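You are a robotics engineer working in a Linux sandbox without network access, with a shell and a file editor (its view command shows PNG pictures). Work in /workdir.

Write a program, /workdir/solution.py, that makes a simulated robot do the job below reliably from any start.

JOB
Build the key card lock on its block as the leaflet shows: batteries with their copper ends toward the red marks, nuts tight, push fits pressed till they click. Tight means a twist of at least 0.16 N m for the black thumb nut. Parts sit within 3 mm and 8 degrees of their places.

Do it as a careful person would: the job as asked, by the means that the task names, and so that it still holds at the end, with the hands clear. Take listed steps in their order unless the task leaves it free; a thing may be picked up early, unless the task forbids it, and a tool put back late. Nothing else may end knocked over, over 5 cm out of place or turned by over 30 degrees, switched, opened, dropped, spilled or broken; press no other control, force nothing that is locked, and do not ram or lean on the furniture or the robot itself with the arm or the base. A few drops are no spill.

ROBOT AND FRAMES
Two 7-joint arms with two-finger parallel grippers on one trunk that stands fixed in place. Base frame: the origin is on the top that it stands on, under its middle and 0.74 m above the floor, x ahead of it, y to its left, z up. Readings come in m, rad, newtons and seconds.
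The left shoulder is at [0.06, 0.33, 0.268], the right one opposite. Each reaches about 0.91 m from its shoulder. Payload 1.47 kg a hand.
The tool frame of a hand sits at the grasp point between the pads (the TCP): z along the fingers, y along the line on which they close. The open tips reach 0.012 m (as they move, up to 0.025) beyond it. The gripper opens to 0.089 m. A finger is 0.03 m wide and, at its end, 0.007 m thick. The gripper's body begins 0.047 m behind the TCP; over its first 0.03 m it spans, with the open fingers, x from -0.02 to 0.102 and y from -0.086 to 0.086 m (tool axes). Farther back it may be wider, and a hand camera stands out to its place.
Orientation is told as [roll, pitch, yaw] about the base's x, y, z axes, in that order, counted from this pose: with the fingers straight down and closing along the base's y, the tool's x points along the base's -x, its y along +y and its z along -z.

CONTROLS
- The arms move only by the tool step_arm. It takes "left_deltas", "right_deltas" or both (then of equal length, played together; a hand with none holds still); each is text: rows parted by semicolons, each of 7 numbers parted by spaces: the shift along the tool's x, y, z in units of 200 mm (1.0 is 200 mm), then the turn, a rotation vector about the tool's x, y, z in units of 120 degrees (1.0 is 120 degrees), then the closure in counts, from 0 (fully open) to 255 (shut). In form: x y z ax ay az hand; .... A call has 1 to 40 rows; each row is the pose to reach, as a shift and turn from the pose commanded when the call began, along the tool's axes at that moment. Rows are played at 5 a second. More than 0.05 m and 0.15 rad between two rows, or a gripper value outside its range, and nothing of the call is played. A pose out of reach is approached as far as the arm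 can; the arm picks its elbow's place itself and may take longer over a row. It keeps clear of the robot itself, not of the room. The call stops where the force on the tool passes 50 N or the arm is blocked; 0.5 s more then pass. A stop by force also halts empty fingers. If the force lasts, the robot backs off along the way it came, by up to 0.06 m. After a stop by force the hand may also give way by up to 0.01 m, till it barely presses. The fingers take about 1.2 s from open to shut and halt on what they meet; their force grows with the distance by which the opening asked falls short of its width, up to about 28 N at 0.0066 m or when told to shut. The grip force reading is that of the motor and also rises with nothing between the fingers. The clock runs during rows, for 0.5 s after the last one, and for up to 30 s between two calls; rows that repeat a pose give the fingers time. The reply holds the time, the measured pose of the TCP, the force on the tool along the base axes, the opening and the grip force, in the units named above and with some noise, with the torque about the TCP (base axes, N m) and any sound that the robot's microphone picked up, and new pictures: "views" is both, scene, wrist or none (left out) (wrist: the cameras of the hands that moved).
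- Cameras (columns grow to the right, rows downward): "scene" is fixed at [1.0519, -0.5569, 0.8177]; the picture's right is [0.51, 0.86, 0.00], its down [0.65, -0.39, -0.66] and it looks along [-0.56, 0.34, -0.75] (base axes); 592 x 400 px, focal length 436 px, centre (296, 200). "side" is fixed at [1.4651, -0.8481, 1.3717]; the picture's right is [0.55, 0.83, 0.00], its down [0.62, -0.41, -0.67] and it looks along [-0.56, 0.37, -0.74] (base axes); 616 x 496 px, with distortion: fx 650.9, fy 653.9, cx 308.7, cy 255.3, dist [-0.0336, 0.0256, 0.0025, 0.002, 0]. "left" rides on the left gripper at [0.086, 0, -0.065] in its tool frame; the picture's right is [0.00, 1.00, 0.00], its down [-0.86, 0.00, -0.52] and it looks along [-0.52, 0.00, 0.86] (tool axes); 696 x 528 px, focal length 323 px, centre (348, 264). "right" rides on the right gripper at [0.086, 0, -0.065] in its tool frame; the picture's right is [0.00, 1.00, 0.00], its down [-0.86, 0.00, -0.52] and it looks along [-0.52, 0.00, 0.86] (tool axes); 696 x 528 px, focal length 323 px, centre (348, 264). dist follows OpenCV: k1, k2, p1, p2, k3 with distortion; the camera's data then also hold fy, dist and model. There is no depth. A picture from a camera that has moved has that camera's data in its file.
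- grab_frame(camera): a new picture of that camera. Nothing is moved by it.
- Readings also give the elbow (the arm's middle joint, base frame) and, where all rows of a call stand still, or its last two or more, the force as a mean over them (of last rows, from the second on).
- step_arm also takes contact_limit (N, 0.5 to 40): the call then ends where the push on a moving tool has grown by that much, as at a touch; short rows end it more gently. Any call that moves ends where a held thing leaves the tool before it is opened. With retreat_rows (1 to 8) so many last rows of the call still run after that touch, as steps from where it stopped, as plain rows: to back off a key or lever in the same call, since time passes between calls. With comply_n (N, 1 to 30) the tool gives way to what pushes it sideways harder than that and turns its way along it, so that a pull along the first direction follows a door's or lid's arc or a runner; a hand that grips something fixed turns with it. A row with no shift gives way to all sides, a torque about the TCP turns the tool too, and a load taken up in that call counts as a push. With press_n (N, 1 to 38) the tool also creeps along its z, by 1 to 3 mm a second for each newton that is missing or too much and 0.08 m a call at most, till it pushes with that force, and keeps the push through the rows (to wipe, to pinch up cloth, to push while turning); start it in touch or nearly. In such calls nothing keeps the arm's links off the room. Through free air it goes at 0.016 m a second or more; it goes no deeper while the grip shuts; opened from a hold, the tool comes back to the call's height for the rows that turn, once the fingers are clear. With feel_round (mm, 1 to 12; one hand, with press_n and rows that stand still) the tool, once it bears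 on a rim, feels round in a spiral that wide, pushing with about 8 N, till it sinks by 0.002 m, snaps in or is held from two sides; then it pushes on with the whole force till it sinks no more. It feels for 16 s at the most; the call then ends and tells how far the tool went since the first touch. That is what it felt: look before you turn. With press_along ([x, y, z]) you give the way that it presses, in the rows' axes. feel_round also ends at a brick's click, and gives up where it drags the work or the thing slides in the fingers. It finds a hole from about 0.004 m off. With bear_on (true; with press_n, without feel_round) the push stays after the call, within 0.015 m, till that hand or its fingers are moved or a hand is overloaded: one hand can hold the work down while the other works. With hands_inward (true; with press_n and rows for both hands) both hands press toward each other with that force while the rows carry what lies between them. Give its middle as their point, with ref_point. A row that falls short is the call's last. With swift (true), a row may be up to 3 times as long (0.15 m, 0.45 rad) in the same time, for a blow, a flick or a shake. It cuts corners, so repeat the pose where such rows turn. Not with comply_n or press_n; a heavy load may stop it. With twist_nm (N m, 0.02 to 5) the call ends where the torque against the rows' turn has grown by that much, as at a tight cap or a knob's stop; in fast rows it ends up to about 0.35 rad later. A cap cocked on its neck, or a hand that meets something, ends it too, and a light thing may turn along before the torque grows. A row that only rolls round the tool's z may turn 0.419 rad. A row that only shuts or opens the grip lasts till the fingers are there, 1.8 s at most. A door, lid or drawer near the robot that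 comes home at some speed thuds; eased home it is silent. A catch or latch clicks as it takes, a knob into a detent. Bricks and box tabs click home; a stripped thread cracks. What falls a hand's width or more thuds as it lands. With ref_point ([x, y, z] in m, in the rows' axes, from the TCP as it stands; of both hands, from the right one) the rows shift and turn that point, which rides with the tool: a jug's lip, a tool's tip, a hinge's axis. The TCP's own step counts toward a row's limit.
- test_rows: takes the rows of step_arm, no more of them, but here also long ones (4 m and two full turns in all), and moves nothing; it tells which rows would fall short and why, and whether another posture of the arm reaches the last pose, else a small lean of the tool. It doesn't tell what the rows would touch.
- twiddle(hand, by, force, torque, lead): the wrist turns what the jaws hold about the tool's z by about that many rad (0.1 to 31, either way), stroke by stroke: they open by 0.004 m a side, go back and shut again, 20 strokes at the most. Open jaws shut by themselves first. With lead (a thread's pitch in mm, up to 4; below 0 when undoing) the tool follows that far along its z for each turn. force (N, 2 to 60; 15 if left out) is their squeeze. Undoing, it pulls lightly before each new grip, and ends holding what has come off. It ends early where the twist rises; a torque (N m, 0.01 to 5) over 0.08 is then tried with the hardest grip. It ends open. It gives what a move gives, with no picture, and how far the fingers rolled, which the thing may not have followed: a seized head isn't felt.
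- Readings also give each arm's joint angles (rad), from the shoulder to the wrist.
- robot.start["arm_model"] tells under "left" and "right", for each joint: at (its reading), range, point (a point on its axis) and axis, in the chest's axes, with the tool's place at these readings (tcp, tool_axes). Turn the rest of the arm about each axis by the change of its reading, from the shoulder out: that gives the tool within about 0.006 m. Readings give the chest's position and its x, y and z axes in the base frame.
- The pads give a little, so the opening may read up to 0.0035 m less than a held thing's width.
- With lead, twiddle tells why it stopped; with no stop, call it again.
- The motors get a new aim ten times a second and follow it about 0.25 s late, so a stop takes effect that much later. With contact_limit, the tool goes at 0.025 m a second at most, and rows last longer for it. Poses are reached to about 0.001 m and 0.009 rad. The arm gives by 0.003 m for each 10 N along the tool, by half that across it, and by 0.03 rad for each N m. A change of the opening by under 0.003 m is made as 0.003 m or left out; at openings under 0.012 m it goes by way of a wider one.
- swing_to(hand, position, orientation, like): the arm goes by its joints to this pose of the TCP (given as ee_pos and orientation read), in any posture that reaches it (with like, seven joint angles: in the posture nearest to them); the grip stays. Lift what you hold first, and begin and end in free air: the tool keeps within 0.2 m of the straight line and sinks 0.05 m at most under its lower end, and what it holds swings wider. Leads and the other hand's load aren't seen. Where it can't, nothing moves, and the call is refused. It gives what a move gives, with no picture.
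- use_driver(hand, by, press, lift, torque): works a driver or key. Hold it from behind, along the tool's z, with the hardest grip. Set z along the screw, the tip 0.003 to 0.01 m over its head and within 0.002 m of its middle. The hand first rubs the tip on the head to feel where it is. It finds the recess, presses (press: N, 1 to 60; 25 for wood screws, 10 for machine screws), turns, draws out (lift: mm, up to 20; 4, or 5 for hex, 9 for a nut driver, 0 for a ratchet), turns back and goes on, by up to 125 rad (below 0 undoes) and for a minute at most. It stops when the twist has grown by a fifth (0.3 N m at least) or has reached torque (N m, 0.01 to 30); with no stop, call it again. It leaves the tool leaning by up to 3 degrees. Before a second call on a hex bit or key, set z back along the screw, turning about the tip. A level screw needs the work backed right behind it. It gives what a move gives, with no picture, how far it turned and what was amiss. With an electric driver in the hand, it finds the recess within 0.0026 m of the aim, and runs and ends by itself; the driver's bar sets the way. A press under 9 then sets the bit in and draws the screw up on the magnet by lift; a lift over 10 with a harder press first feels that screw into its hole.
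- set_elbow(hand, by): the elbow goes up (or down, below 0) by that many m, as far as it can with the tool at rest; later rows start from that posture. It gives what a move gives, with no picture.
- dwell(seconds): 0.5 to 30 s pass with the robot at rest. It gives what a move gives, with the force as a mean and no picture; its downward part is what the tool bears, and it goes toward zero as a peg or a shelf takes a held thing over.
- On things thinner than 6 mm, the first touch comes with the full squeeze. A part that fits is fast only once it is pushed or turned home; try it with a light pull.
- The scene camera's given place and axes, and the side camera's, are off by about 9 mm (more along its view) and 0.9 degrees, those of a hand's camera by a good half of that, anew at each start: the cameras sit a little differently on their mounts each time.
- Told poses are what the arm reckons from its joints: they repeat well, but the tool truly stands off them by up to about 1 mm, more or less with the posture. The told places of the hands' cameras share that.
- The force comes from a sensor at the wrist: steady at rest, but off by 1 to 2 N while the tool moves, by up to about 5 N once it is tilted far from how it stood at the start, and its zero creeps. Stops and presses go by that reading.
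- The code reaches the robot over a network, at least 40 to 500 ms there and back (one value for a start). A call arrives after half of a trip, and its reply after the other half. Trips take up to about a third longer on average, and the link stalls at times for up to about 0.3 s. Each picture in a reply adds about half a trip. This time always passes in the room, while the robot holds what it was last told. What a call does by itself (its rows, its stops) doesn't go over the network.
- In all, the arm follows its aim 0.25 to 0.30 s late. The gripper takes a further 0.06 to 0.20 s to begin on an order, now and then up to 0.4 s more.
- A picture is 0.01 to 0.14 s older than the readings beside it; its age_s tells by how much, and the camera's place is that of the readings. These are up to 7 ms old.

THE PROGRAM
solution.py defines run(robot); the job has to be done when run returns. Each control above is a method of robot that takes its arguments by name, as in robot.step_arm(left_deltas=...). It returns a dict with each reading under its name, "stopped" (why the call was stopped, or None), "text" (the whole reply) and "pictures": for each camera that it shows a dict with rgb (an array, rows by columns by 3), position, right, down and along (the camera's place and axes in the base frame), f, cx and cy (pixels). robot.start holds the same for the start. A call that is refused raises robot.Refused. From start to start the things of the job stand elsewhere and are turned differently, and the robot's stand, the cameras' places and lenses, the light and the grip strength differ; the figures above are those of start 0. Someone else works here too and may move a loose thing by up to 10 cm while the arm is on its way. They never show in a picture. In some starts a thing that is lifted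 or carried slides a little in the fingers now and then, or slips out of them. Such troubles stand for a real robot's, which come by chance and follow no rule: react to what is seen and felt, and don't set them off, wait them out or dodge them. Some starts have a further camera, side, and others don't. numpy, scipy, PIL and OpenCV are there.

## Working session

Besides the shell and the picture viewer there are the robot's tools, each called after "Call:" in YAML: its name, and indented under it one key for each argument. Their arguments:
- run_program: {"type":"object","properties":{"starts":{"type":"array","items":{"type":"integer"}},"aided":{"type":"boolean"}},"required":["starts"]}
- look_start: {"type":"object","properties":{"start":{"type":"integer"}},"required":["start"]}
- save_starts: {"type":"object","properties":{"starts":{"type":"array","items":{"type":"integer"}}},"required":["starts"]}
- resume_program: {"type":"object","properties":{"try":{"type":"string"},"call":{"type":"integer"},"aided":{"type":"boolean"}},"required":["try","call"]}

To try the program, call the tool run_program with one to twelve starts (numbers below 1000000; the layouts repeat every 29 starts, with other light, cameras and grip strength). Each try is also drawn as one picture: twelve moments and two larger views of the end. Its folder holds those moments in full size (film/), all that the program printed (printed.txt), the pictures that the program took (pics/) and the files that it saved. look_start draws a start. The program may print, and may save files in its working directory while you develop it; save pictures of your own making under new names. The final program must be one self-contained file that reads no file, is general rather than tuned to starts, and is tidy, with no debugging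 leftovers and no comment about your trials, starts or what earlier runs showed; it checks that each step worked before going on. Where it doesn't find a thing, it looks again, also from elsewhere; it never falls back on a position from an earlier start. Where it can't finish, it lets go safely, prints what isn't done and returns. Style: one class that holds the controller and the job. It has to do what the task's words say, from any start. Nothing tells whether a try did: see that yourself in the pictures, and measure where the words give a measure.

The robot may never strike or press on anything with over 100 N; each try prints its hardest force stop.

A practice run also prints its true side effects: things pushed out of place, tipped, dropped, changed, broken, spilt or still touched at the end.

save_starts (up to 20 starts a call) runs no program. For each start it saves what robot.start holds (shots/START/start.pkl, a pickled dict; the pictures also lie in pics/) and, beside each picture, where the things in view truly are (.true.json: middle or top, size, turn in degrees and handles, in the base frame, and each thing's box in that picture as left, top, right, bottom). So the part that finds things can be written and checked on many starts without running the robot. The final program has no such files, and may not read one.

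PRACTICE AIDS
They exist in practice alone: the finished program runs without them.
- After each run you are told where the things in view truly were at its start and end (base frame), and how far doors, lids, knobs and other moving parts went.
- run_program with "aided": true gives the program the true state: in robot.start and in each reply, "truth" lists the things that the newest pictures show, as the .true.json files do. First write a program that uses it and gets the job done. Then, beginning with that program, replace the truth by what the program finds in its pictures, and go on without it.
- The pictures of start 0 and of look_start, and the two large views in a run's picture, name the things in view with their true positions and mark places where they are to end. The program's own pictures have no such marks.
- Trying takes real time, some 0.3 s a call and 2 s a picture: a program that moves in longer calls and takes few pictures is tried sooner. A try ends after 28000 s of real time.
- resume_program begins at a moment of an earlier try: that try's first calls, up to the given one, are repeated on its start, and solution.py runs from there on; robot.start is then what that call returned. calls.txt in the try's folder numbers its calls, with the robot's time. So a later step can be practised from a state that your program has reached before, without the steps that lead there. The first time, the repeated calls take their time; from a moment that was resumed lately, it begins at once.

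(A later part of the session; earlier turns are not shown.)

```bash
cd /workdir && cat dev/s1_geo.py dev/s2_kit.py
```

```text
"""Builds the key card lock on its test block.

Every thing of the kit is known by its shape, made of boxes and cylinders. The shapes are matched to the
pictures, first by their colours to find them and then by their edges to measure them. The hand cameras are
calibrated on the block. Lengths are in metres, except in the tables of shapes, which are in millimetres.
"""
from functools import lru_cache
from types import SimpleNamespace

import cv2
import numpy as np
from scipy.spatial.transform import Rotation

MM = 1e-3
DEG = np.pi / 180
DOWN = np.diag([-1.0, 1.0, -1.0])


# ---------------------------------------------------------------- frames

def rot(vector):
    return cv2.Rodrigues(np.asarray(vector, float))[0]


def rotvec(matrix):
    return Rotation.from_matrix(matrix[:3, :3]).as_rotvec()


def pose(xyz=(0, 0, 0), turn=(0, 0, 0)):
    frame = np.eye(4)
    frame[:3, :3] = turn if np.ndim(turn) == 2 else rot(turn)
    frame[:3, 3] = xyz
    return frame


def flat(x, y, z, yaw=0.0):
    return pose((x, y, z), (0, 0, yaw))


def inv(frame):
    return pose(-frame[:3, :3].T @ frame[:3, 3], frame[:3, :3].T)


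def apply(frame, points):
    return np.asarray(points, float) @ frame[:3, :3].T + frame[:3, 3]


def raised(frame, by):
    return pose((0, 0, by)) @ frame


def yaw_of(frame):
    return np.arctan2(frame[1, 0], frame[0, 0])


def slant(direction):
    """Angle between a direction and straight down."""
    return np.arccos(np.clip(-direction[2] / np.linalg.norm(direction), -1, 1))


def wrap(angle):
    return (angle + np.pi) % (2 * np.pi) - np.pi


def gap(a, b):
    """Distance and angle between two poses."""
    return np.linalg.norm(a[:3, 3] - b[:3, 3]), np.linalg.norm(rotvec(inv(a) @ b))


def between(a, b, share):
    step = inv(a) @ b
    return a @ pose(step[:3, 3] * share, rotvec(step) * share)


# ---------------------------------------------------------------- shapes

# colour facing up, colour facing sideways, and by what factor it may be lighter or darker (metals mirror the room)
PAINT = {
    'mat': ((132, 140, 122), (90, 96, 83), 1.2), 'wood': ((95, 65, 42), (45, 36, 25), 1),
    'plate': ((180, 185, 180), (110, 113, 106), 1), 'black': ((28, 27, 26), (11, 11, 11), 1),
    'red': ((235, 80, 45), (120, 35, 15), 1), 'white': ((226, 225, 212), (200, 198, 188), 1),
    'blue': ((75, 138, 202), (30, 70, 115), 1), 'copper': ((100, 48, 10), (70, 38, 12), 1.5),
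    'green': ((14, 110, 50), (5, 60, 25), 1), 'orange': ((240, 150, 70), (110, 52, 11), 1),
    'steel': ((105, 95, 84), (110, 112, 100), 1.8), 'brass': ((115, 75, 8), (62, 48, 11), 1.5),
    'bronze': ((92, 72, 43), (69, 63, 37), 1.3), 'grey': ((56, 55, 53), (18, 19, 17), 1),
    'pine': ((180, 152, 110), (140, 115, 78), 1), 'hole': ((32, 28, 22), (32, 28, 22), 1),
}
PAINTS = list(PAINT)
FACING_UP, FACING_SIDE, SHINE = (np.array([PAINT[name][k] for name in PAINTS], float) for k in range(3))


def box(x0, x1, y0, y1, z0, z1, paint, weight=1.0):
    """A solid; its weight tells how much its edges count in a fit."""
    low, high = np.sort([[x0, y0, z0], [x1, y1, z1]], axis=0) * MM
    return low, high, -1, PAINTS.index(paint), weight


def cylinder(axis, u, v, radius, start, end, paint, weight=1.0):
    low, high = [u - radius, v - radius], [u + radius, v + radius]
    low.insert(axis, start)
    high.insert(axis, end)
    return np.array(low) * MM, np.array(high) * MM, axis, PAINTS.index(paint), weight


def rim(x0, x1, y, wall, z0, z1, paint, weight=1.0):
    return [box(x0, x0 + wall, -y, y, z0, z1, paint, weight), box(x1 - wall, x1, -y, y, z0, z1, paint, weight),
            box(x0, x1, -y, wall - y, z0, z1, paint, weight), box(x0, x1, y - wall, y, z0, z1, paint, weight)]


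def make_shape(solids, spacing=1.2 * MM):
    """A rigid thing, with points spread along the sharp edges of its solids."""
    low, high, axis, paint, weight = (np.array(column) for column in zip(*solids))
    mid, half, centre = (low + high) / 2, (high - low) / 2, (low.min(0) + high.max(0)) / 2
    counts = np.maximum(2, np.round(2 * half / spacing)).astype(int)
    points, tangents, owner, unit = [np.zeros((0, 3))], [np.zeros((0, 3))], [], np.eye(3)
    for k in np.flatnonzero(weight > 0):
        for a in (range(3) if axis[k] < 0 else [axis[k]]):
            b, c = (a + 1) % 3, (a + 2) % 3
            if axis[k] < 0:
                run = spread(counts[k, a]) * half[k, a] * unit[a]
                lines = [(run + sb * half[k, b] * unit[b] + sc * half[k, c] * unit[c], np.tile(unit[a], (len(run), 1)))
                         for sb in (-1, 1) for sc in (-1, 1)]
            else:
                angle = np.pi * spread(3 * counts[k, b] + 4)
                ring = half[k, b] * (np.cos(angle) * unit[b] + np.sin(angle) * unit[c])
                lines = [(ring + side * half[k, a] * unit[a], np.cos(angle) * unit[c] - np.sin(angle) * unit[b])
                         for side in (-1, 1)]
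            for line, tangent in lines:
                points.append(mid[k] + line)
                tangents.append(tangent)
                owner += [k] * len(line)
    return SimpleNamespace(solids=solids, mid=mid, half=half, axis=axis, paint=paint, weight=weight, counts=counts,
                           low=low.min(0), high=high.max(0), centre=centre, radius=np.linalg.norm(high.max(0) - centre),
                           points=np.vstack(points), tangents=np.vstack(tangents), owner=np.array(owner, int))


def spread(count):
    return ((np.arange(count) + 0.5) / count * 2 - 1)[:, None]


def edge_points(shape, eye):
    """Points on the sharp edges and on the outlines of the cylinders as seen from eye."""
    points, tangents, owner = [shape.points], [shape.tangents], [shape.owner]
    for k in np.flatnonzero((shape.weight > 0) & (shape.axis >= 0)):
        a = shape.axis[k]
        along, count = np.eye(3)[a], shape.counts[k, a]
        out = (eye - shape.mid[k]) * (1 - along)
        ratio = shape.half[k, (a + 1) % 3] / (np.linalg.norm(out) + 1e-9)
        cos = min(1.0, ratio)
        for side in (-1, 1):
            outline = (cos * out + side * np.sqrt(1 - cos * cos) * np.cross(along, out)) * ratio
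            points.append(shape.mid[k] + outline + spread(count) * shape.half[k, a] * along)
            tangents.append(np.tile(along, (count, 1)))
            owner.append(np.full(count, k))
    return np.vstack(points), np.vstack(tangents), np.concatenate(owner)


def cast(shape, eye, rays):
    """Distance, solid and surface normal at which each unit ray from eye first meets the shape."""
    best, which, normal = np.full(len(rays), np.inf), np.zeros(len(rays), int), np.zeros((len(rays), 3))
    for k, axis in enumerate(shape.axis):
        to, half = shape.mid[k] - eye, shape.half[k]
        near = np.flatnonzero(to @ to - np.maximum(rays @ to, 0) ** 2 <= half @ half)
        if not len(near):
            continue
        ray = rays[near] + 1e-12
        enter, leave = (to - np.sign(ray) * half) / ray, (to + np.sign(ray) * half) / ray
        b, c = (axis + 1) % 3, (axis + 2) % 3
        if axis >= 0:
            square, dot = ray[:, b] ** 2 + ray[:, c] ** 2, ray[:, b] * to[b] + ray[:, c] * to[c]
            rest = dot * dot - square * (to[b] ** 2 + to[c] ** 2 - half[b] ** 2)
            root = np.sqrt(np.maximum(rest, 0))
            enter[:, b] = enter[:, c] = np.where(rest > 0, (dot - root) / square, np.inf)
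            leave[:, b] = leave[:, c] = (dot + root) / square
        distance, face = enter.max(1), enter.argmax(1)
        hit = (distance < leave.min(1)) & (distance > 0) & (distance < best[near])
        distance, face, ray, near = distance[hit], face[hit], ray[hit], near[hit]
        facing = -np.eye(3)[face] * np.sign(ray)
        if axis >= 0:
            outward = (ray * distance[:, None] - to) * (1 - np.eye(3)[axis]) / half[b]
            facing = np.where((face == axis)[:, None], facing, outward)
        best[near], which[near], normal[near] = distance, k, facing
    return best, which, normal


def distances(scene, points, beyond=0.08):
    """Signed distance of each point from the nearest thing of a scene, a list of (shape, pose)."""
    least = np.full(len(points), beyond)
    for shape, frame in scene:
        local = apply(inv(frame), points)
        near = np.flatnonzero((np.maximum(shape.low - local, local - shape.high) < beyond).all(1))
        offset = np.abs(local[near, None] - shape.mid)
        out = offset - shape.half
        for k in np.flatnonzero(shape.axis >= 0):
            b, c = (shape.axis[k] + 1) % 3, (shape.axis[k] + 2) % 3
            out[:, k, b], out[:, k, c] = np.hypot(offset[:, k, b], offset[:, k, c]) - shape.half[k, b], -1
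        signed = np.linalg.norm(np.maximum(out, 0), axis=2) + np.minimum(out.max(2), 0)
        least[near] = np.minimum(least[near], signed.min(1))
    return least


def outline(scene, most=300):
    return np.vstack([apply(frame, shape.points[::len(shape.points) // most + 1]) for shape, frame in scene])


def riding(load, tool):
    return [(shape, tool @ frame) for shape, frame in load]


def clearance(scene, other):
    return min(distances(scene, outline(other)).min(), distances(other, outline(scene)).min())


# ---------------------------------------------------------------- the kit and the gripper

MAT = (-0.395, 0.395), (-0.235, 0.085)
MAT_TOP = 0.008
BOTH = (-1, 1)

BLOCK = make_shape([
    box(-179.5, 179.5, -47.5, 47.5, 0, 40.3, 'wood', 0.3), box(-157.5, 157.5, -24.9, 24.9, 40.3, 44, 'plate', 0.6),
    *rim(-140, -14.5, 23.3, 3.4, 44, 47.5, 'plate', 0.5), *rim(16, 27.8, 15.35, 2.8, 44, 50.6, 'black', 2),
    *rim(46, 68, 19, 2.7, 44, 48.5, 'plate'), cylinder(2, 99, 0, 16.3, 44, 47.3, 'plate'),
    *[cylinder(2, -2.1, 16 * side, 2.7, 44, 50.4, 'brass') for side in BOTH],
    *[cylinder(2, 78.5, 7.2 * side, 1.9, 44, 55, 'plate') for side in BOTH],
    *[cylinder(2, x, 0, 4.45, 44, 71, 'plate') for x in (-149.4, 39)],
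    *[cylinder(2, x, 0, 2.45, 71, 85, 'steel') for x in (-149.4, 39)], cylinder(2, 138, 0, 3, 44, 83, 'steel')])

SHAPES = {
    'holder': make_shape([
        box(-59.3, 59.3, -19.5, 19.5, 0, 3.7, 'black'), box(-2.25, 2.25, -19.5, 19.5, 0, 15.3, 'black'),
        box(-59.3, 59.3, -0.9, 0.9, 0, 10, 'black'), box(54.8, 59.3, -19.5, 19.5, 15.5, 15.8, 'red'),
        *[box(54.8 * end, 59.3 * end, -19.5, 19.5, 0, 15.5, 'black') for end in BOTH],
        *[box(x0, x1, 17.5 * side, 19.5 * side, 0, 10.4, 'black') for side in BOTH
          for x0, x1 in ((-59.3, -40.8), (-16.4, 16.4), (40.8, 59.3))],
        *[box(x - dx, x + dx, 9.05 * side - dy, 9.05 * side + dy, 3.7, top, paint) for side in BOTH
          for x in (-16.25, 40.9) for dx, dy, top, paint in ((7.85, 4.3, 3.75, 'red'), (4, 1, 3.8, 'white'),
                                                             (1, 4, 3.8, 'white'))],
        *[box(x - 3.5, x + 3.5, 8.05 * side, 10.05 * side, 3.7, 3.8, 'white') for side in BOTH
          for x in (-43.35, 13.75)]]),
    'battery': make_shape([
        cylinder(0, 0, 7, 6.9, -24.8, 10.1, 'blue'), cylinder(0, 0, 7, 6.9, 10.1, 22.5, 'copper'),
        cylinder(0, 0, 7, 6.7, 22.5, 23.1, 'blue', 0.3), cylinder(0, 0, 7, 2.5, 23.1, 25, 'steel', 0)]),
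    'reader': make_shape([
        box(-18, 18, -21, 21, 8.4, 10, 'green'), box(-15, 5, -11, 11, 10, 20.7, 'steel'),
        box(8.5, 13.5, -12, 12, 2, 8.4, 'black', 0),
        *[box(x - 2.5, x + 2.5, 14 * side, 18 * side, 10, 11.2, 'black') for side in BOTH for x in (-10.5, -1.5)]]),
    'motor': make_shape([
        box(-7.9, 7.9, -16, 16, 0, 3.2, 'orange'), box(-7.95, 7.95, -16, -4.1, 3.2, 17.6, 'orange'),
        box(-7, 7, -4.1, 14.5, 3.2, 15.2, 'steel', 0.2)]),
    'follower': make_shape([
        cylinder(2, 0, 0, 12.7, 0, 13, 'brass'), box(-23.9, -11.5, -3.85, 3.85, 5, 13, 'brass', 2),
        box(-4.2, 4.2, -4.2, 4.2, 13, 13.02, 'hole', 0.5)]),
    'spindle': make_shape([box(-4, 4, -4, 4, 0, 50.3, 'steel'), cylinder(2, 0, 0, 8.4, 22.5, 26, 'steel')]),
    'cover': make_shape([
        box(-162, 162, -29, 29, 0, 34, 'bronze'), box(-80, 10, -22, 22, 34, 34.4, 'black'),
        cylinder(2, -35, 0, 5.8, 34, 34.45, 'white'), box(-73.1, -70.9, -9, 9, 34, 34.45, 'green'),
        *[cylinder(2, x, 0, radius, 34, 34.02, 'black') for x, radius in ((-149.3, 3.4), (39, 3.4), (99, 6.5),
                                                                          (138, 3.9))]]),
    'nut': make_shape([cylinder(2, 0, 0, 11.15, 0, 11.5, 'grey'), cylinder(2, 0, 0, 9.3, 11.5, 14, 'grey')]),
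    'turn': make_shape([cylinder(2, 0, 0, 12.8, 0, 9.3, 'steel'), box(-12.5, 12.5, -3.35, 3.35, 9.3, 23, 'steel')]),
    'lever': make_shape([cylinder(2, 0, 0, 11.9, 0, 19, 'steel'), cylinder(2, 0, 0, 10, 19, 42.4, 'steel'),
                         cylinder(1, 0, 33, 9, -107.3, 0, 'steel')]),
}

# the wooden rests on which some parts lie ready, in the frames of these parts
RESTS = {
    'battery': make_shape([box(14.5 * end, 23 * end, 7.5 * side, 11 * side, 0, 3, 'pine', 0)
                           for end in BOTH for side in BOTH]),
    'reader': make_shape([box(-15, -10, -17, 17, 0, 8.4, 'pine', 0)]),
    'spindle': make_shape([box(-10.7, 10.7, -10.7, 10.7, 0, 18, 'pine')]),
    'lever': make_shape([box(-15, 15, -99, -87, 0, 24, 'pine', 0)]),
}
ON_RESTS = {name: make_shape(SHAPES[name].solids + rest.solids) for name, rest in RESTS.items()}

# the room behind the block that is left to the leaflet on its stand, in the block's frame
LEAFLET = make_shape([box(-420, 420, 100 + 0.56 * z, 440, z - 8, z + 22, 'white') for z in range(0, 270, 30)], 25 * MM)
COLUMN = make_shape([cylinder(2, 0, 0, 70, 0, 330, 'white')], 15 * MM)


def grip(closing, *bounds, spin=None):
    """The pads meet the faces of a box that lie across the closing axis; they may be spun about a round axis."""
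    low, high = np.reshape(bounds, (3, 2)).T * MM
    half = (high - low) / 2 * (1 - np.eye(3)[closing])
    patch = np.stack(np.meshgrid(*(np.linspace(-size, size, 7 if size else 1) for size in half)), -1).reshape(-1, 3)
    return SimpleNamespace(centre=(low + high) / 2, width=(high - low)[closing], closing=np.eye(3)[closing],
                           patch=patch, spin=None if spin is None else np.eye(3)[spin])


def kind(seats, grips, floor, entry, entered, button=None, alike=(2, 1)):
    """How a kind of part goes on.

    The fingertips stay above floor. The part can first meet its seat when it is entry above it, and it has found
    its way in once it is less than entered above it. A push fit is pressed at its button. alike is an axis and the
    number of turns about it after which the part is the same."""
    return SimpleNamespace(seats=[pose(np.array(seat) * MM) for seat in seats], grips=grips, floor=floor * MM,
                           entry=entry * MM, entered=entered * MM, button=button and np.array(button) * MM,
                           alike=[rot(np.eye(3)[alike[0]] * 2 * np.pi * k / alike[1]) for k in range(alike[1])],
                           yaws=alike[1] if alike[0] == 2 else 1)


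# in the order of the leaflet
KINDS = {
    'holder': kind([(-77.2, 0, 43.7)], [grip(1, -12, 12, -19.6, 19.6, 7, 15)], 5, 4, 3, (0, 0, 15.3)),
    'battery': kind([(-77.4 + x, y, 47.4) for y in (-9.05, 9.05) for x in (-28.55, 28.55)],
                    [grip(1, -7, 7, -6.9, 6.9, 7, 7, spin=0)], 2.5, 12, 9.5, (0, 0, 13.6), (0, 24)),
    'reader': kind([(10.8, 0, 42.2)], [grip(1, -9, 15, -11, 11, 16, 20.7)], 13, 7, 8.5, (0, 0, 20.7)),
    'motor': kind([(57, 0, 43.5)], [grip(1, -7, 7, -16, 16, 9, 15)], 6, 5, 3, (0, -9, 17.6)),
    'follower': kind([(99, 0, 43.5)], [grip(1, 0, 0, -12.9, 12.9, 6, 13)], 4.5, 7, 2.6),
    'spindle': kind([(99, 0, 43.5)], [grip(axis, -4, 4, -4, 4, 32, 50) for axis in (0, 1)], 28, 14, 6, alike=(2, 4)),
    'cover': kind([(0, 0, 40.2)], [grip(1, -12, 12, -29, 29, 14, 32)], 8, 55, 3),
    'nut': kind([(-149.4, 0, 74.2), (39, 0, 74.2)], [grip(1, 0, 0, -10.9, 10.9, 5, 11.5, spin=2)], 3, 11, 7.5,
                alike=(2, 12)),
    'turn': kind([(138, 0, 74.5)], [grip(1, -12, 12, -4, 4, 13, 23)], 10.5, 9, 7.7, (0, 0, 23), (2, 2)),
    'lever': kind([(99, 0, 74.7)], [grip(0, -8.8, 8.8, -39, -15, 33, 33, spin=1)], 6, 20, 8, (0, 0, 42.2)),
}
EASIEST_SEEN_FIRST = 'cover', 'holder', 'lever', 'battery', 'reader', 'motor', 'follower', 'nut', 'turn', 'spindle'

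FULL_OPENING = 0.0888
CAMERA = pose((0.086, 0, -0.065), np.array([[0, -0.855, -0.518], [1, 0, 0], [0, -0.518, 0.855]]))
CAMERA_LEAN = 31.2 * DEG


def tip_reach(opening):
    """How far the fingertips, which swing on links, stand beyond the tool's point at this opening."""
    return np.sqrt(0.055 ** 2 - (opening / 2 - 0.009) ** 2) - 0.0296


@lru_cache(maxsize=None)
def gripper_shape(opening_mm):
    y, tip = opening_mm / 2, tip_reach(opening_mm * MM) / MM
    solids = [box(-29, 30, -53, 53, -150, -45, 'white'), box(72, 108, -16, 16, -97, -62, 'black')]
    for s in BOTH:
        solids += [box(-15, 15, s * y, s * (y + 7), tip - 38, tip, 'black'),
                   box(-9, 9, s * (y + 7), s * (y + 12.5), tip - 40, tip - 9, 'black'),
                   box(-15, 15, s * y, s * (y + 22), tip - 70, tip - 36, 'black'),
                   box(-9, 9, s * y, s * (y + 50), tip - 80, tip - 54, 'black')]
    return make_shape(solids, 5 * MM)
```

```bash
cd /workdir && cat dev/s3_vision.py dev/s3b_find.py
```

```text
# ---------------------------------------------------------------- pictures

def make_view(picture, correction=np.eye(4), hides=()):
    """A picture with the pose of its camera; hides lists the things that ride in front of that camera."""
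    axes = Rotation.from_matrix(np.array([picture['right'], picture['down'], picture['along']]).T).as_matrix()
    rgb, f, centre = picture['rgb'], picture['f'], np.array([picture['cx'], picture['cy']]) - 0.5
    if picture.get('dist') is not None:
        lens = np.array([[f, 0, centre[0]], [0, picture.get('fy', f), centre[1]], [0, 0, 1]])
        plain = np.array([[f, 0, centre[0]], [0, f, centre[1]], [0, 0, 1]])
        rgb = cv2.undistort(rgb, lens, np.array(picture['dist'], float), None, plain)
    told = pose(picture['position'], axes)
    return SimpleNamespace(rgb=rgb.astype(np.float32), f=f, centre=centre, told=told, camera=told @ correction,
                           hides=list(hides), slopes={}, paints=None)


def project(view, points, camera=None):
    local = apply(inv(view.camera if camera is None else camera), points)
    return local[..., :2] / np.maximum(local[..., 2:], 1e-3) * view.f + view.centre


def rays_of(view, pixels):
    local = np.c_[(pixels - view.centre) / view.f, np.ones(len(pixels))]
    return local @ view.camera[:3, :3].T / np.linalg.norm(local, axis=1)[:, None]


def in_picture(view, pixels, margin=3):
    return ((pixels > margin) & (pixels < np.array(view.rgb.shape[1::-1]) - 1 - margin)).all(-1)


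def sample(image, pixels):
    """Values of an image at an array of pixels of shape (n, ..., 2)."""
    rows = pixels.reshape(len(pixels), -1, 2).astype(np.float32)
    parts = [cv2.remap(image, rows[k:k + 30000], None, cv2.INTER_LINEAR) for k in range(0, len(rows), 30000)]
    return np.concatenate(parts).reshape(pixels.shape[:-1] + image.shape[2:])


def trace(view, pixels, scene):
    """What a scene should show at these pixels: depth, paint, colour and the index of the thing (-1: the mat)."""
    eye, rays = view.camera[:3, 3], rays_of(view, pixels)
    depth, paint = np.full(len(rays), np.inf), np.zeros(len(rays), int)
    up, owner = np.ones(len(rays)), np.full(len(rays), -1)
    for index, (shape, frame) in enumerate(scene):
        to = apply(frame, shape.centre) - eye
        near = np.flatnonzero(to @ to - np.maximum(rays @ to, 0) ** 2 <= shape.radius ** 2)
        if len(near):
            distance, which, normal = cast(shape, apply(inv(frame), eye), rays[near] @ frame[:3, :3])
            hit = distance < depth[near]
            near = near[hit]
            depth[near], paint[near], owner[near] = distance[hit], shape.paint[which[hit]], index
            up[near] = np.clip(normal[hit] @ frame[2, :3], 0, 1)
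    return depth, paint, FACING_UP[paint] * up[:, None] + FACING_SIDE[paint] * (1 - up[:, None]), owner


def visible_edges(view, shape, frame, others, most=900, hidden=True):
    """The edge points of a shape that the view should show clearly, with the change of colour across them."""
    eye, scene = view.camera[:3, 3], [(shape, frame), *others, *view.hides * hidden]
    local, tangent, owner = edge_points(shape, apply(inv(frame), eye))
    world = apply(frame, local)
    pixel, depth = project(view, world), np.linalg.norm(world - eye, axis=1)
    keep = np.flatnonzero(in_picture(view, pixel))
    keep = keep[::len(keep) // (5 * most) + 1]
    keep = keep[trace(view, pixel[keep], scene)[0] > depth[keep] - 0.3 * MM]
    run = project(view, world[keep] + tangent[keep] @ frame[:3, :3].T * MM) - pixel[keep]
    length = np.linalg.norm(run, axis=1) + 1e-9
    normal = run[:, ::-1] * (1, -1) / length[:, None]
    probes = pixel[keep, None] + normal[:, None] * np.array([-2.2, -0.7, 0.7, 2.2])[:, None]
    _, paint, colour, seen = trace(view, probes.reshape(-1, 2), scene)
    paint, colour, seen = paint.reshape(-1, 4), colour.reshape(-1, 4, 3), seen.reshape(-1, 4)
    contrast = np.linalg.norm(colour[:, 2] - colour[:, 1], axis=1)
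    clutter = np.linalg.norm(colour[:, [0, 3]] - colour[:, [1, 2]], axis=2).max(1)
    good = (contrast > 14) & (clutter < 0.6 * contrast + 25) & (seen[:, 1:3] == 0).any(1)
    keep, contrast, colour, shine = keep[good], contrast[good], colour[good], SHINE[paint[good], None]
    hues = np.array([colour[:, 2] * shine[:, 2] ** k - colour[:, 1] / shine[:, 1] ** k for k in (-1, 0, 1)])
    facing = np.minimum(1, length[good] * depth[keep] / view.f / MM)
    return SimpleNamespace(
        view=view, points=local[keep], pixel=pixel[keep], normal=normal[good], contrast=contrast,
        hues=(hues / np.linalg.norm(hues, axis=2, keepdims=True)).astype(np.float32),
        weight=shape.weight[owner[keep]] * facing * np.clip(contrast / 80, 0.4, 1))


def edge_strength(edges, slope):
    """How strongly colour slopes of shape (point, place, 3) resemble the changes that the edges should show."""
    return np.maximum(slope @ edges.hues.transpose(1, 2, 0), 0).max(-1)


def match_edges(edges, within):
    """Moves each edge point across its edge to the best edge of the picture within about so many pixels."""
    reach = np.ceil(max(3, 2 * within))
    across, offsets = np.arange(-reach - 1, reach + 1.1, 0.5), np.arange(-reach, reach + 0.1, 0.5)
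    line = edges.pixel[:, None] + edges.normal[:, None] * across[:, None]
    run = edges.normal[:, None, ::-1] * (1, -1)
    profile = sum(sample(edges.view.rgb, line + run * side) for side in (-1, 0, 1)) / 3
    strength = edge_strength(edges, (profile[:, 4:] + profile[:, 3:-1] - profile[:, 1:-3] - profile[:, :-4]) / 2)
    inner = strength[:, 1:-1]
    crest = (inner >= strength[:, :-2]) & (inner > strength[:, 2:])
    merit = crest * np.sqrt(inner) * np.exp(-0.5 * (offsets[1:-1] / within) ** 2)
    best, rows = merit.argmax(1) + 1, np.arange(len(merit))
    left, top, right = (strength[rows, best + k] for k in (-1, 0, 1))
    offset = offsets[best] + np.clip(0.25 * (right - left) / np.maximum(2 * top - left - right, 1e-6), -0.5, 0.5)
    edges.found = edges.pixel + edges.normal * offset[:, None]
    edges.trust = (merit.max(1) > 0) * np.clip((top - 7) / np.minimum(0.25 * edges.contrast + 3, 30), 0, 1)
    return edges


def misses(edges, frame, camera=None):
    return ((project(edges.view, apply(frame, edges.points), camera) - edges.found) * edges.normal).sum(-1)


def robust_step(residuals, weights, sigmas, start, scale):
    """One Gauss-Newton step of a fit that shrugs off outliers; sigmas hold the unknowns near zero."""
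    base = residuals(start)
    slopes = np.array([(residuals(start + 1e-5 * unit) - base) / 1e-5 for unit in np.eye(len(start))]).T
    step, prior = np.zeros(len(start)), 1 / np.asarray(sigmas) ** 2
    for _ in range(5):
        weighted = slopes.T * weights / (1 + ((base + slopes @ step) / scale) ** 2)
        step = -np.linalg.solve(weighted @ slopes + np.diag(prior), weighted @ base + prior * start)
    return start + step


ON_TABLE = (0.02, 0.02, 0, 0, 0, 0.5)
FREE = (0.01, 0.01, 0.01, 0.1, 0.1, 0.1)


def fit(views, shape, frame, others=(), sigmas=ON_TABLE, about=None, windows=(4, 2.5, 1.5, 1)):
    """Fits a shape's pose to the edges in the views.

    sigmas tell how far it may shift along and turn about the axes of the frame about (its own, if none is given).
    The result holds the pose, the share of its edges that were found, and the matched edges."""
    about, sigmas = frame if about is None else about, np.array(sigmas, float)
    free = np.flatnonzero(sigmas)

    def moved(values):
        twist = np.zeros(6)
        twist[free] = values
        return about @ pose(twist[:3], twist[3:]) @ inv(about) @ frame

    def residuals(values):
        at = moved(values)
        return np.concatenate([misses(edges, at) for edges in matched])

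    values, matched = np.zeros(len(free)), []
    for within in windows:
        matched = [visible_edges(view, shape, moved(values), others) for view in views]
        matched = [match_edges(edges, within) for edges in matched if len(edges.points) > 12]
        if not matched:
            return SimpleNamespace(frame=frame, share=0.0, matched=[])
        weights = np.concatenate([edges.weight * edges.trust for edges in matched])
        values = robust_step(residuals, weights * 80 / (80 + weights.sum()), sigmas[free], values, 0.6 * within)
    share = weights @ np.exp(-0.5 * residuals(values) ** 2) / sum(edges.weight.sum() for edges in matched)
    return SimpleNamespace(frame=moved(values), share=share, matched=matched)


def edge_scores(edges, frame, shifts, blur):
    """How much edge weight lies on edges of the blurred picture with frame moved by each shift, and how much is seen."""
    view, blur = edges.view, max(1.0, round(2 * blur) / 2)
    if blur not in view.slopes:
        soft = cv2.GaussianBlur(view.rgb, (0, 0), blur)
        view.slopes[blur] = [cv2.Sobel(soft, -1, 1 - k, k, scale=blur / 4) for k in (0, 1)]
    pixels = project(view, apply(frame, edges.points)[:, None] + shifts)
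    slope = sum(sample(view.slopes[blur][k], pixels) * edges.normal[:, k, None, None] for k in (0, 1))
    full = np.minimum(0.3 * edges.contrast + 5, 35)[:, None]
    return edges.weight @ np.tanh(edge_strength(edges, slope) / full), edges.weight @ in_picture(view, pixels)


def pixel_size(view, point):
    return np.linalg.norm(point - view.camera[:3, 3]) / view.f


def grid(x, y, step):
    """Level shifts that cover these two ranges."""
    return np.stack(np.meshgrid(*(np.arange(low, high + step / 2, step) for low, high in (x, y)), [0]), -1).reshape(-1, 3)


def seek(view, shape, frame, others, span, turn):
    """The pose within span and turn of frame, level with it, at which the shape's edges lie best in the view."""
    edges, centre = visible_edges(view, shape, frame, others, most=250), apply(frame, shape.centre)
    if len(edges.points) < 12:
        return frame
    step = max(1.5 * pixel_size(view, centre), span / 12)
    shifts, best, best_score = grid((-span, span), (-span, span), step), frame, -1
    for angle in np.linspace(-turn, turn, 2 * int(np.ceil(turn * shape.radius / (1.5 * step))) + 1):
        turned = pose(centre, (0, 0, angle)) @ pose(-centre) @ frame
        score = edge_scores(edges, turned, shifts, 0.6 * step / pixel_size(view, centre))[0]
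        if score.max() > best_score:
            best, best_score = pose(shifts[score.argmax()]) @ turned, score.max()
    return best


def calibrate(matched, frame):
    """The camera's offset on its hand and the block's pose that explain the block's edges in several views."""
    def unpack(values):
        return pose(values[:3], values[3:6]), frame @ flat(values[6], values[7], 0, values[8])

    def residuals(values):
        correction, block = unpack(values)
        return np.concatenate([misses(edges, block, pose(shift) @ edges.view.told @ correction)
                               for edges, shift in zip(matched, values[9:].reshape(-1, 3))])

    sigmas = [0.005] * 3 + [0.01] * 3 + [0.05, 0.05, 0.2] + [0.15 * MM] * 3 * len(matched)
    weights = np.concatenate([0.2 * edges.weight * edges.trust for edges in matched])
    values = np.zeros(len(sigmas))
    for scale in (10, 3, 1, 0.6):
        values = robust_step(residuals, weights, sigmas, values, scale)
    return unpack(values)


# ---------------------------------------------------------------- finding things by their colours

def tint(rgb):
    """Brightness, redness and blueness, on scales on which a change of the light only adds to them."""
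    return (np.log(rgb + 20) @ np.array([[1 / 3, 1, 0], [1 / 3, -1, -1], [1 / 3, 0, 1]])).astype(np.float32)


def mat_tint(view, block):
    """The tint of the mat, which tells what the light is like. Till the block is found, the mat is taken to be the
    greenest of the pale areas."""
    if block is not None:
        pixels = project(view, apply(block, grid(*MAT, 0.005)))
        pixels = pixels[sample(view.clear, pixels) > 0.9]
        if len(pixels) > 30:
            return np.median(tint(sample(view.rgb, pixels)), axis=0)
    areas = tint(cv2.medianBlur(view.rgb.astype(np.uint8), 15)[::4, ::4].reshape(-1, 3).astype(float))
    areas = areas[(np.abs(areas - (4.8, 0, -0.15)) < (0.8, 0.2, 0.25)).all(1)]
    if len(areas) < 100:
        return tint(FACING_UP[0])
    mat = np.median(areas[np.argsort(areas @ (0, 2, 1))[:len(areas) // 15]], axis=0)
    for _ in range(2):
        mat = np.median(areas[np.argsort(np.linalg.norm((areas - mat)[:, 1:], axis=1))[:len(areas) // 5]], axis=0)
    return mat


def paint_maps(view, block):
    """How likely each pixel is to show each paint and not the ground, which is pale and changes only smoothly."""
    seen = tint(cv2.GaussianBlur(view.rgb, (0, 0), 0.7)) - mat_tint(view, block)
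    soft = cv2.GaussianBlur(seen, (0, 0), 1.2)
    rough = cv2.morphologyEx(soft, cv2.MORPH_GRADIENT, np.ones((5, 5))) @ np.float32([1, 2, 2])
    bare = (np.abs(soft - (-0.2, 0.04, 0)) < (0.75, 0.12, 0.2)).all(2) & (rough < 0.18)
    _, labels, stats, _ = cv2.connectedComponentsWithStats(cv2.morphologyEx(np.uint8(bare), cv2.MORPH_OPEN, np.ones((9, 9))))
    bare = np.float32((labels > 0) & (stats[labels, cv2.CC_STAT_AREA] > 2500))[..., None]
    sums = np.dstack([soft * bare, bare])
    sums = cv2.GaussianBlur(sums, (0, 0), 3) + 0.01 * cv2.GaussianBlur(sums, (0, 0), 15)
    ground = sums[..., :3] / (sums[..., 3:] + 1e-5)

    def nearness(wanted, sigma):
        return 1 / (1 + np.square(np.square(seen - np.float32(wanted)) @ np.float32(1 / sigma ** 2) / 5))

    def painted(colour, shine):
        wanted = tint(colour) - tint(FACING_UP[0])
        hue = np.abs(wanted) * (0, 0.2, 0.3) + 0.12 * np.abs(wanted[1:]).sum() * np.array([0, 1, 1])
        return nearness(wanted, (0.25 * shine ** 0.5, 0.02, 0.03) + hue)

    raised_off = 1 - nearness(ground, np.array([0.08, 0.03, 0.04]))
    return np.array([np.maximum(painted(up, shine), painted(side, shine)) * raised_off
                     for up, side, shine in zip(FACING_UP, FACING_SIDE, SHINE)])


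def uncovered(view, scene):
    """1 at the pixels that show neither a thing of the scene nor the gripper, else 0."""
    height, width = view.rgb.shape[:2]
    pixels = np.stack(np.meshgrid(np.arange(1.5, width, 4), np.arange(1.5, height, 4)), -1)
    free = trace(view, pixels.reshape(-1, 2), [*scene, *view.hides])[3].reshape(pixels.shape[:2]) < 0
    return cv2.resize(cv2.erode(free.astype(np.float32), np.ones((2, 2))), (width, height))


def likeness(views, shape, frame, shifts=np.zeros((1, 3))):
    """How well each paint of a shape shows where it should and not next to that, with frame moved by each shift."""
    pad = np.array([1, 1, 0]) * (0.004 + 0.04 * shape.radius)
    cloud = np.random.default_rng(0).uniform(shape.low - pad, shape.high + pad, (220, 3))
    agreed, seen = np.zeros(len(shifts)), np.full(len(shifts), 0.1)
    for view in views:
        eye = apply(inv(frame), view.camera[:3, 3])
        rays = (cloud - eye) / np.linalg.norm(cloud - eye, axis=1)[:, None]
        depth, which, _ = cast(shape, eye, rays)
        hit = np.isfinite(depth)
        points = np.where(hit[:, None], eye + rays * np.where(hit, depth, 0)[:, None], cloud)
        paint = np.where(hit, shape.paint[which], 0)
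        beside, group = paint[np.where(hit & (paint != paint[:, None]), rays @ rays.T, -1).argmax(1)], hit * (which + 1)
        weight = (np.bincount(group)[group] + 6.0) ** -0.6
        own, other = (part / max(part.sum(), 1e-9) for part in (weight * hit, weight * (beside != paint) * (beside > 0)))
        pixels = np.rint(project(view, apply(frame, points)[:, None] + shifts)).astype(int)
        inside = in_picture(view, pixels, 0)
        columns, rows = np.moveaxis(pixels * inside[..., None], -1, 0)
        clear = view.clear[rows, columns] * inside
        agreed += own @ (view.paints[paint[:, None], rows, columns] * clear)
        agreed -= other @ (view.paints[beside[:, None], rows, columns] * clear)
        seen += own @ clear
    return agreed / seen


def best_views(views, points, count=3):
    """The views that show these points most clearly and steeply."""
    middle = points.mean(0)
    merits = [sample(view.clear, project(view, points)).mean() * np.cos(slant(middle - view.camera[:3, 3]))
              / np.sqrt(pixel_size(view, middle)) for view in views]
    return [views[k] for k in np.argsort(merits)[::-1][:count] if merits[k] >= 0.5 * max(merits)]


def likely_spots(views, shape, spots):
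    """Those of the spots for a shape's biggest solid round which the views show its paints."""
    paints, width, shown, seen = list(set(shape.paint)), 0.7 * (shape.high - shape.low)[:2].min(), 0, 0.2
    for view in views:
        pixels = project(view, spots)
        clear, size = sample(view.clear, pixels), int(width / pixel_size(view, spots.mean(0))) + 1
        shown = shown + clear * sample(cv2.blur(view.paints[paints].max(0), (size, size)), pixels)
        seen = seen + clear
    return spots[shown > 0.35 * seen]


def read_colours(views, scene, block):
    for view in views:
        view.clear = uncovered(view, scene)
        if view.paints is None:
            view.paints = paint_maps(view, block)


def judge(views, shape, frame, others, span, turn):
    """Refines a rough pose, and scores it by the edges and the colours that it explains."""
    frame = seek(views[0], shape, frame, others, span, turn)
    about = pose(apply(frame, shape.centre))
    frame = fit(views, shape, frame, others, about=about, windows=(4, 2.5, 1.5, 1)).frame
    fits = [fit([view], shape, frame, others, (MM, MM, 0, 0, 0, 0.03), about, (1.5, 1)) for view in views]
    weights = [sum(edges.weight.sum() for edges in found.matched) + 1e-9 for found in fits]
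    share = np.average([found.share for found in fits], weights=weights)
    return SimpleNamespace(frame=frame, share=share, score=share + likeness(views, shape, frame)[0])


def search(views, shape, lie, area, others, count, alike=1):
    """The best matches of a shape that lies so, in any turn, the best first.

    The area is a frame with a range along its x and y. alike counts the turns in which the shape looks the same."""
    step, core = max(0.0025, 0.06 * shape.radius), apply(lie, shape.mid[shape.half.prod(1).argmax()])
    lie = pose(-core * (1, 1, 0)) @ lie
    spots = likely_spots(views, shape, apply(area[0], grid(*area[1:], step)) * (1, 1, 0) + core * (0, 0, 1))
    spots = spots[distances(others, spots) > 0.002]
    tiles, found = np.unique(np.floor(spots / max(0.1, shape.radius * 2)), axis=0, return_inverse=True)[1].ravel(), []
    for tile in np.unique(tiles):
        middle = spots[tiles == tile].mean(0)
        shifts = spots[tiles == tile] - middle
        near = best_views(views, middle + (shifts[:, None] + grid((-1, 1), (-1, 1), 1) * shape.radius / 2).reshape(-1, 3))
        for turn in np.linspace(0, 2 * np.pi / alike, int(np.pi / alike * shape.radius / step) + 1, endpoint=False):
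            frame = flat(*middle[:2], 0, turn) @ lie
            colour = likeness(near, shape, frame, shifts)
            good = np.flatnonzero(colour > max(0.15, 0.6 * colour.max()))
            matched = [visible_edges(view, shape, frame, [], most=80, hidden=False) for view in near if len(good)]
            scores = [edge_scores(edges, frame, shifts[good], 0.6 * step / pixel_size(edges.view, middle))
                      for edges in matched if len(edges.points) > 12]
            if scores:
                on, seen = np.sum(scores, axis=0)
                score = colour[good] + on / (seen + 3)
                found += [(score[k], pose(shifts[good[k]]) @ frame, near) for k in np.argsort(-score)[:12]]
    rough = []
    for _, frame, near in sorted(found, key=lambda entry: -entry[0]):
        if len(rough) < count and all(apart(shape, frame, other) > 0.4 * shape.radius or gap(frame, other)[1] > 1.2
                                      for other, _ in rough):
            rough.append((frame, near))
    matches = [judge(near, shape, frame, others, step, step / shape.radius) for frame, near in rough]
    return sorted(matches, key=lambda match: -match.score)


def apart(shape, frame, other):
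    return np.linalg.norm(apply(frame, shape.centre) - apply(other, shape.centre))


def around(point, reach):
    return pose(point), (-reach, reach), (-reach, reach)
```

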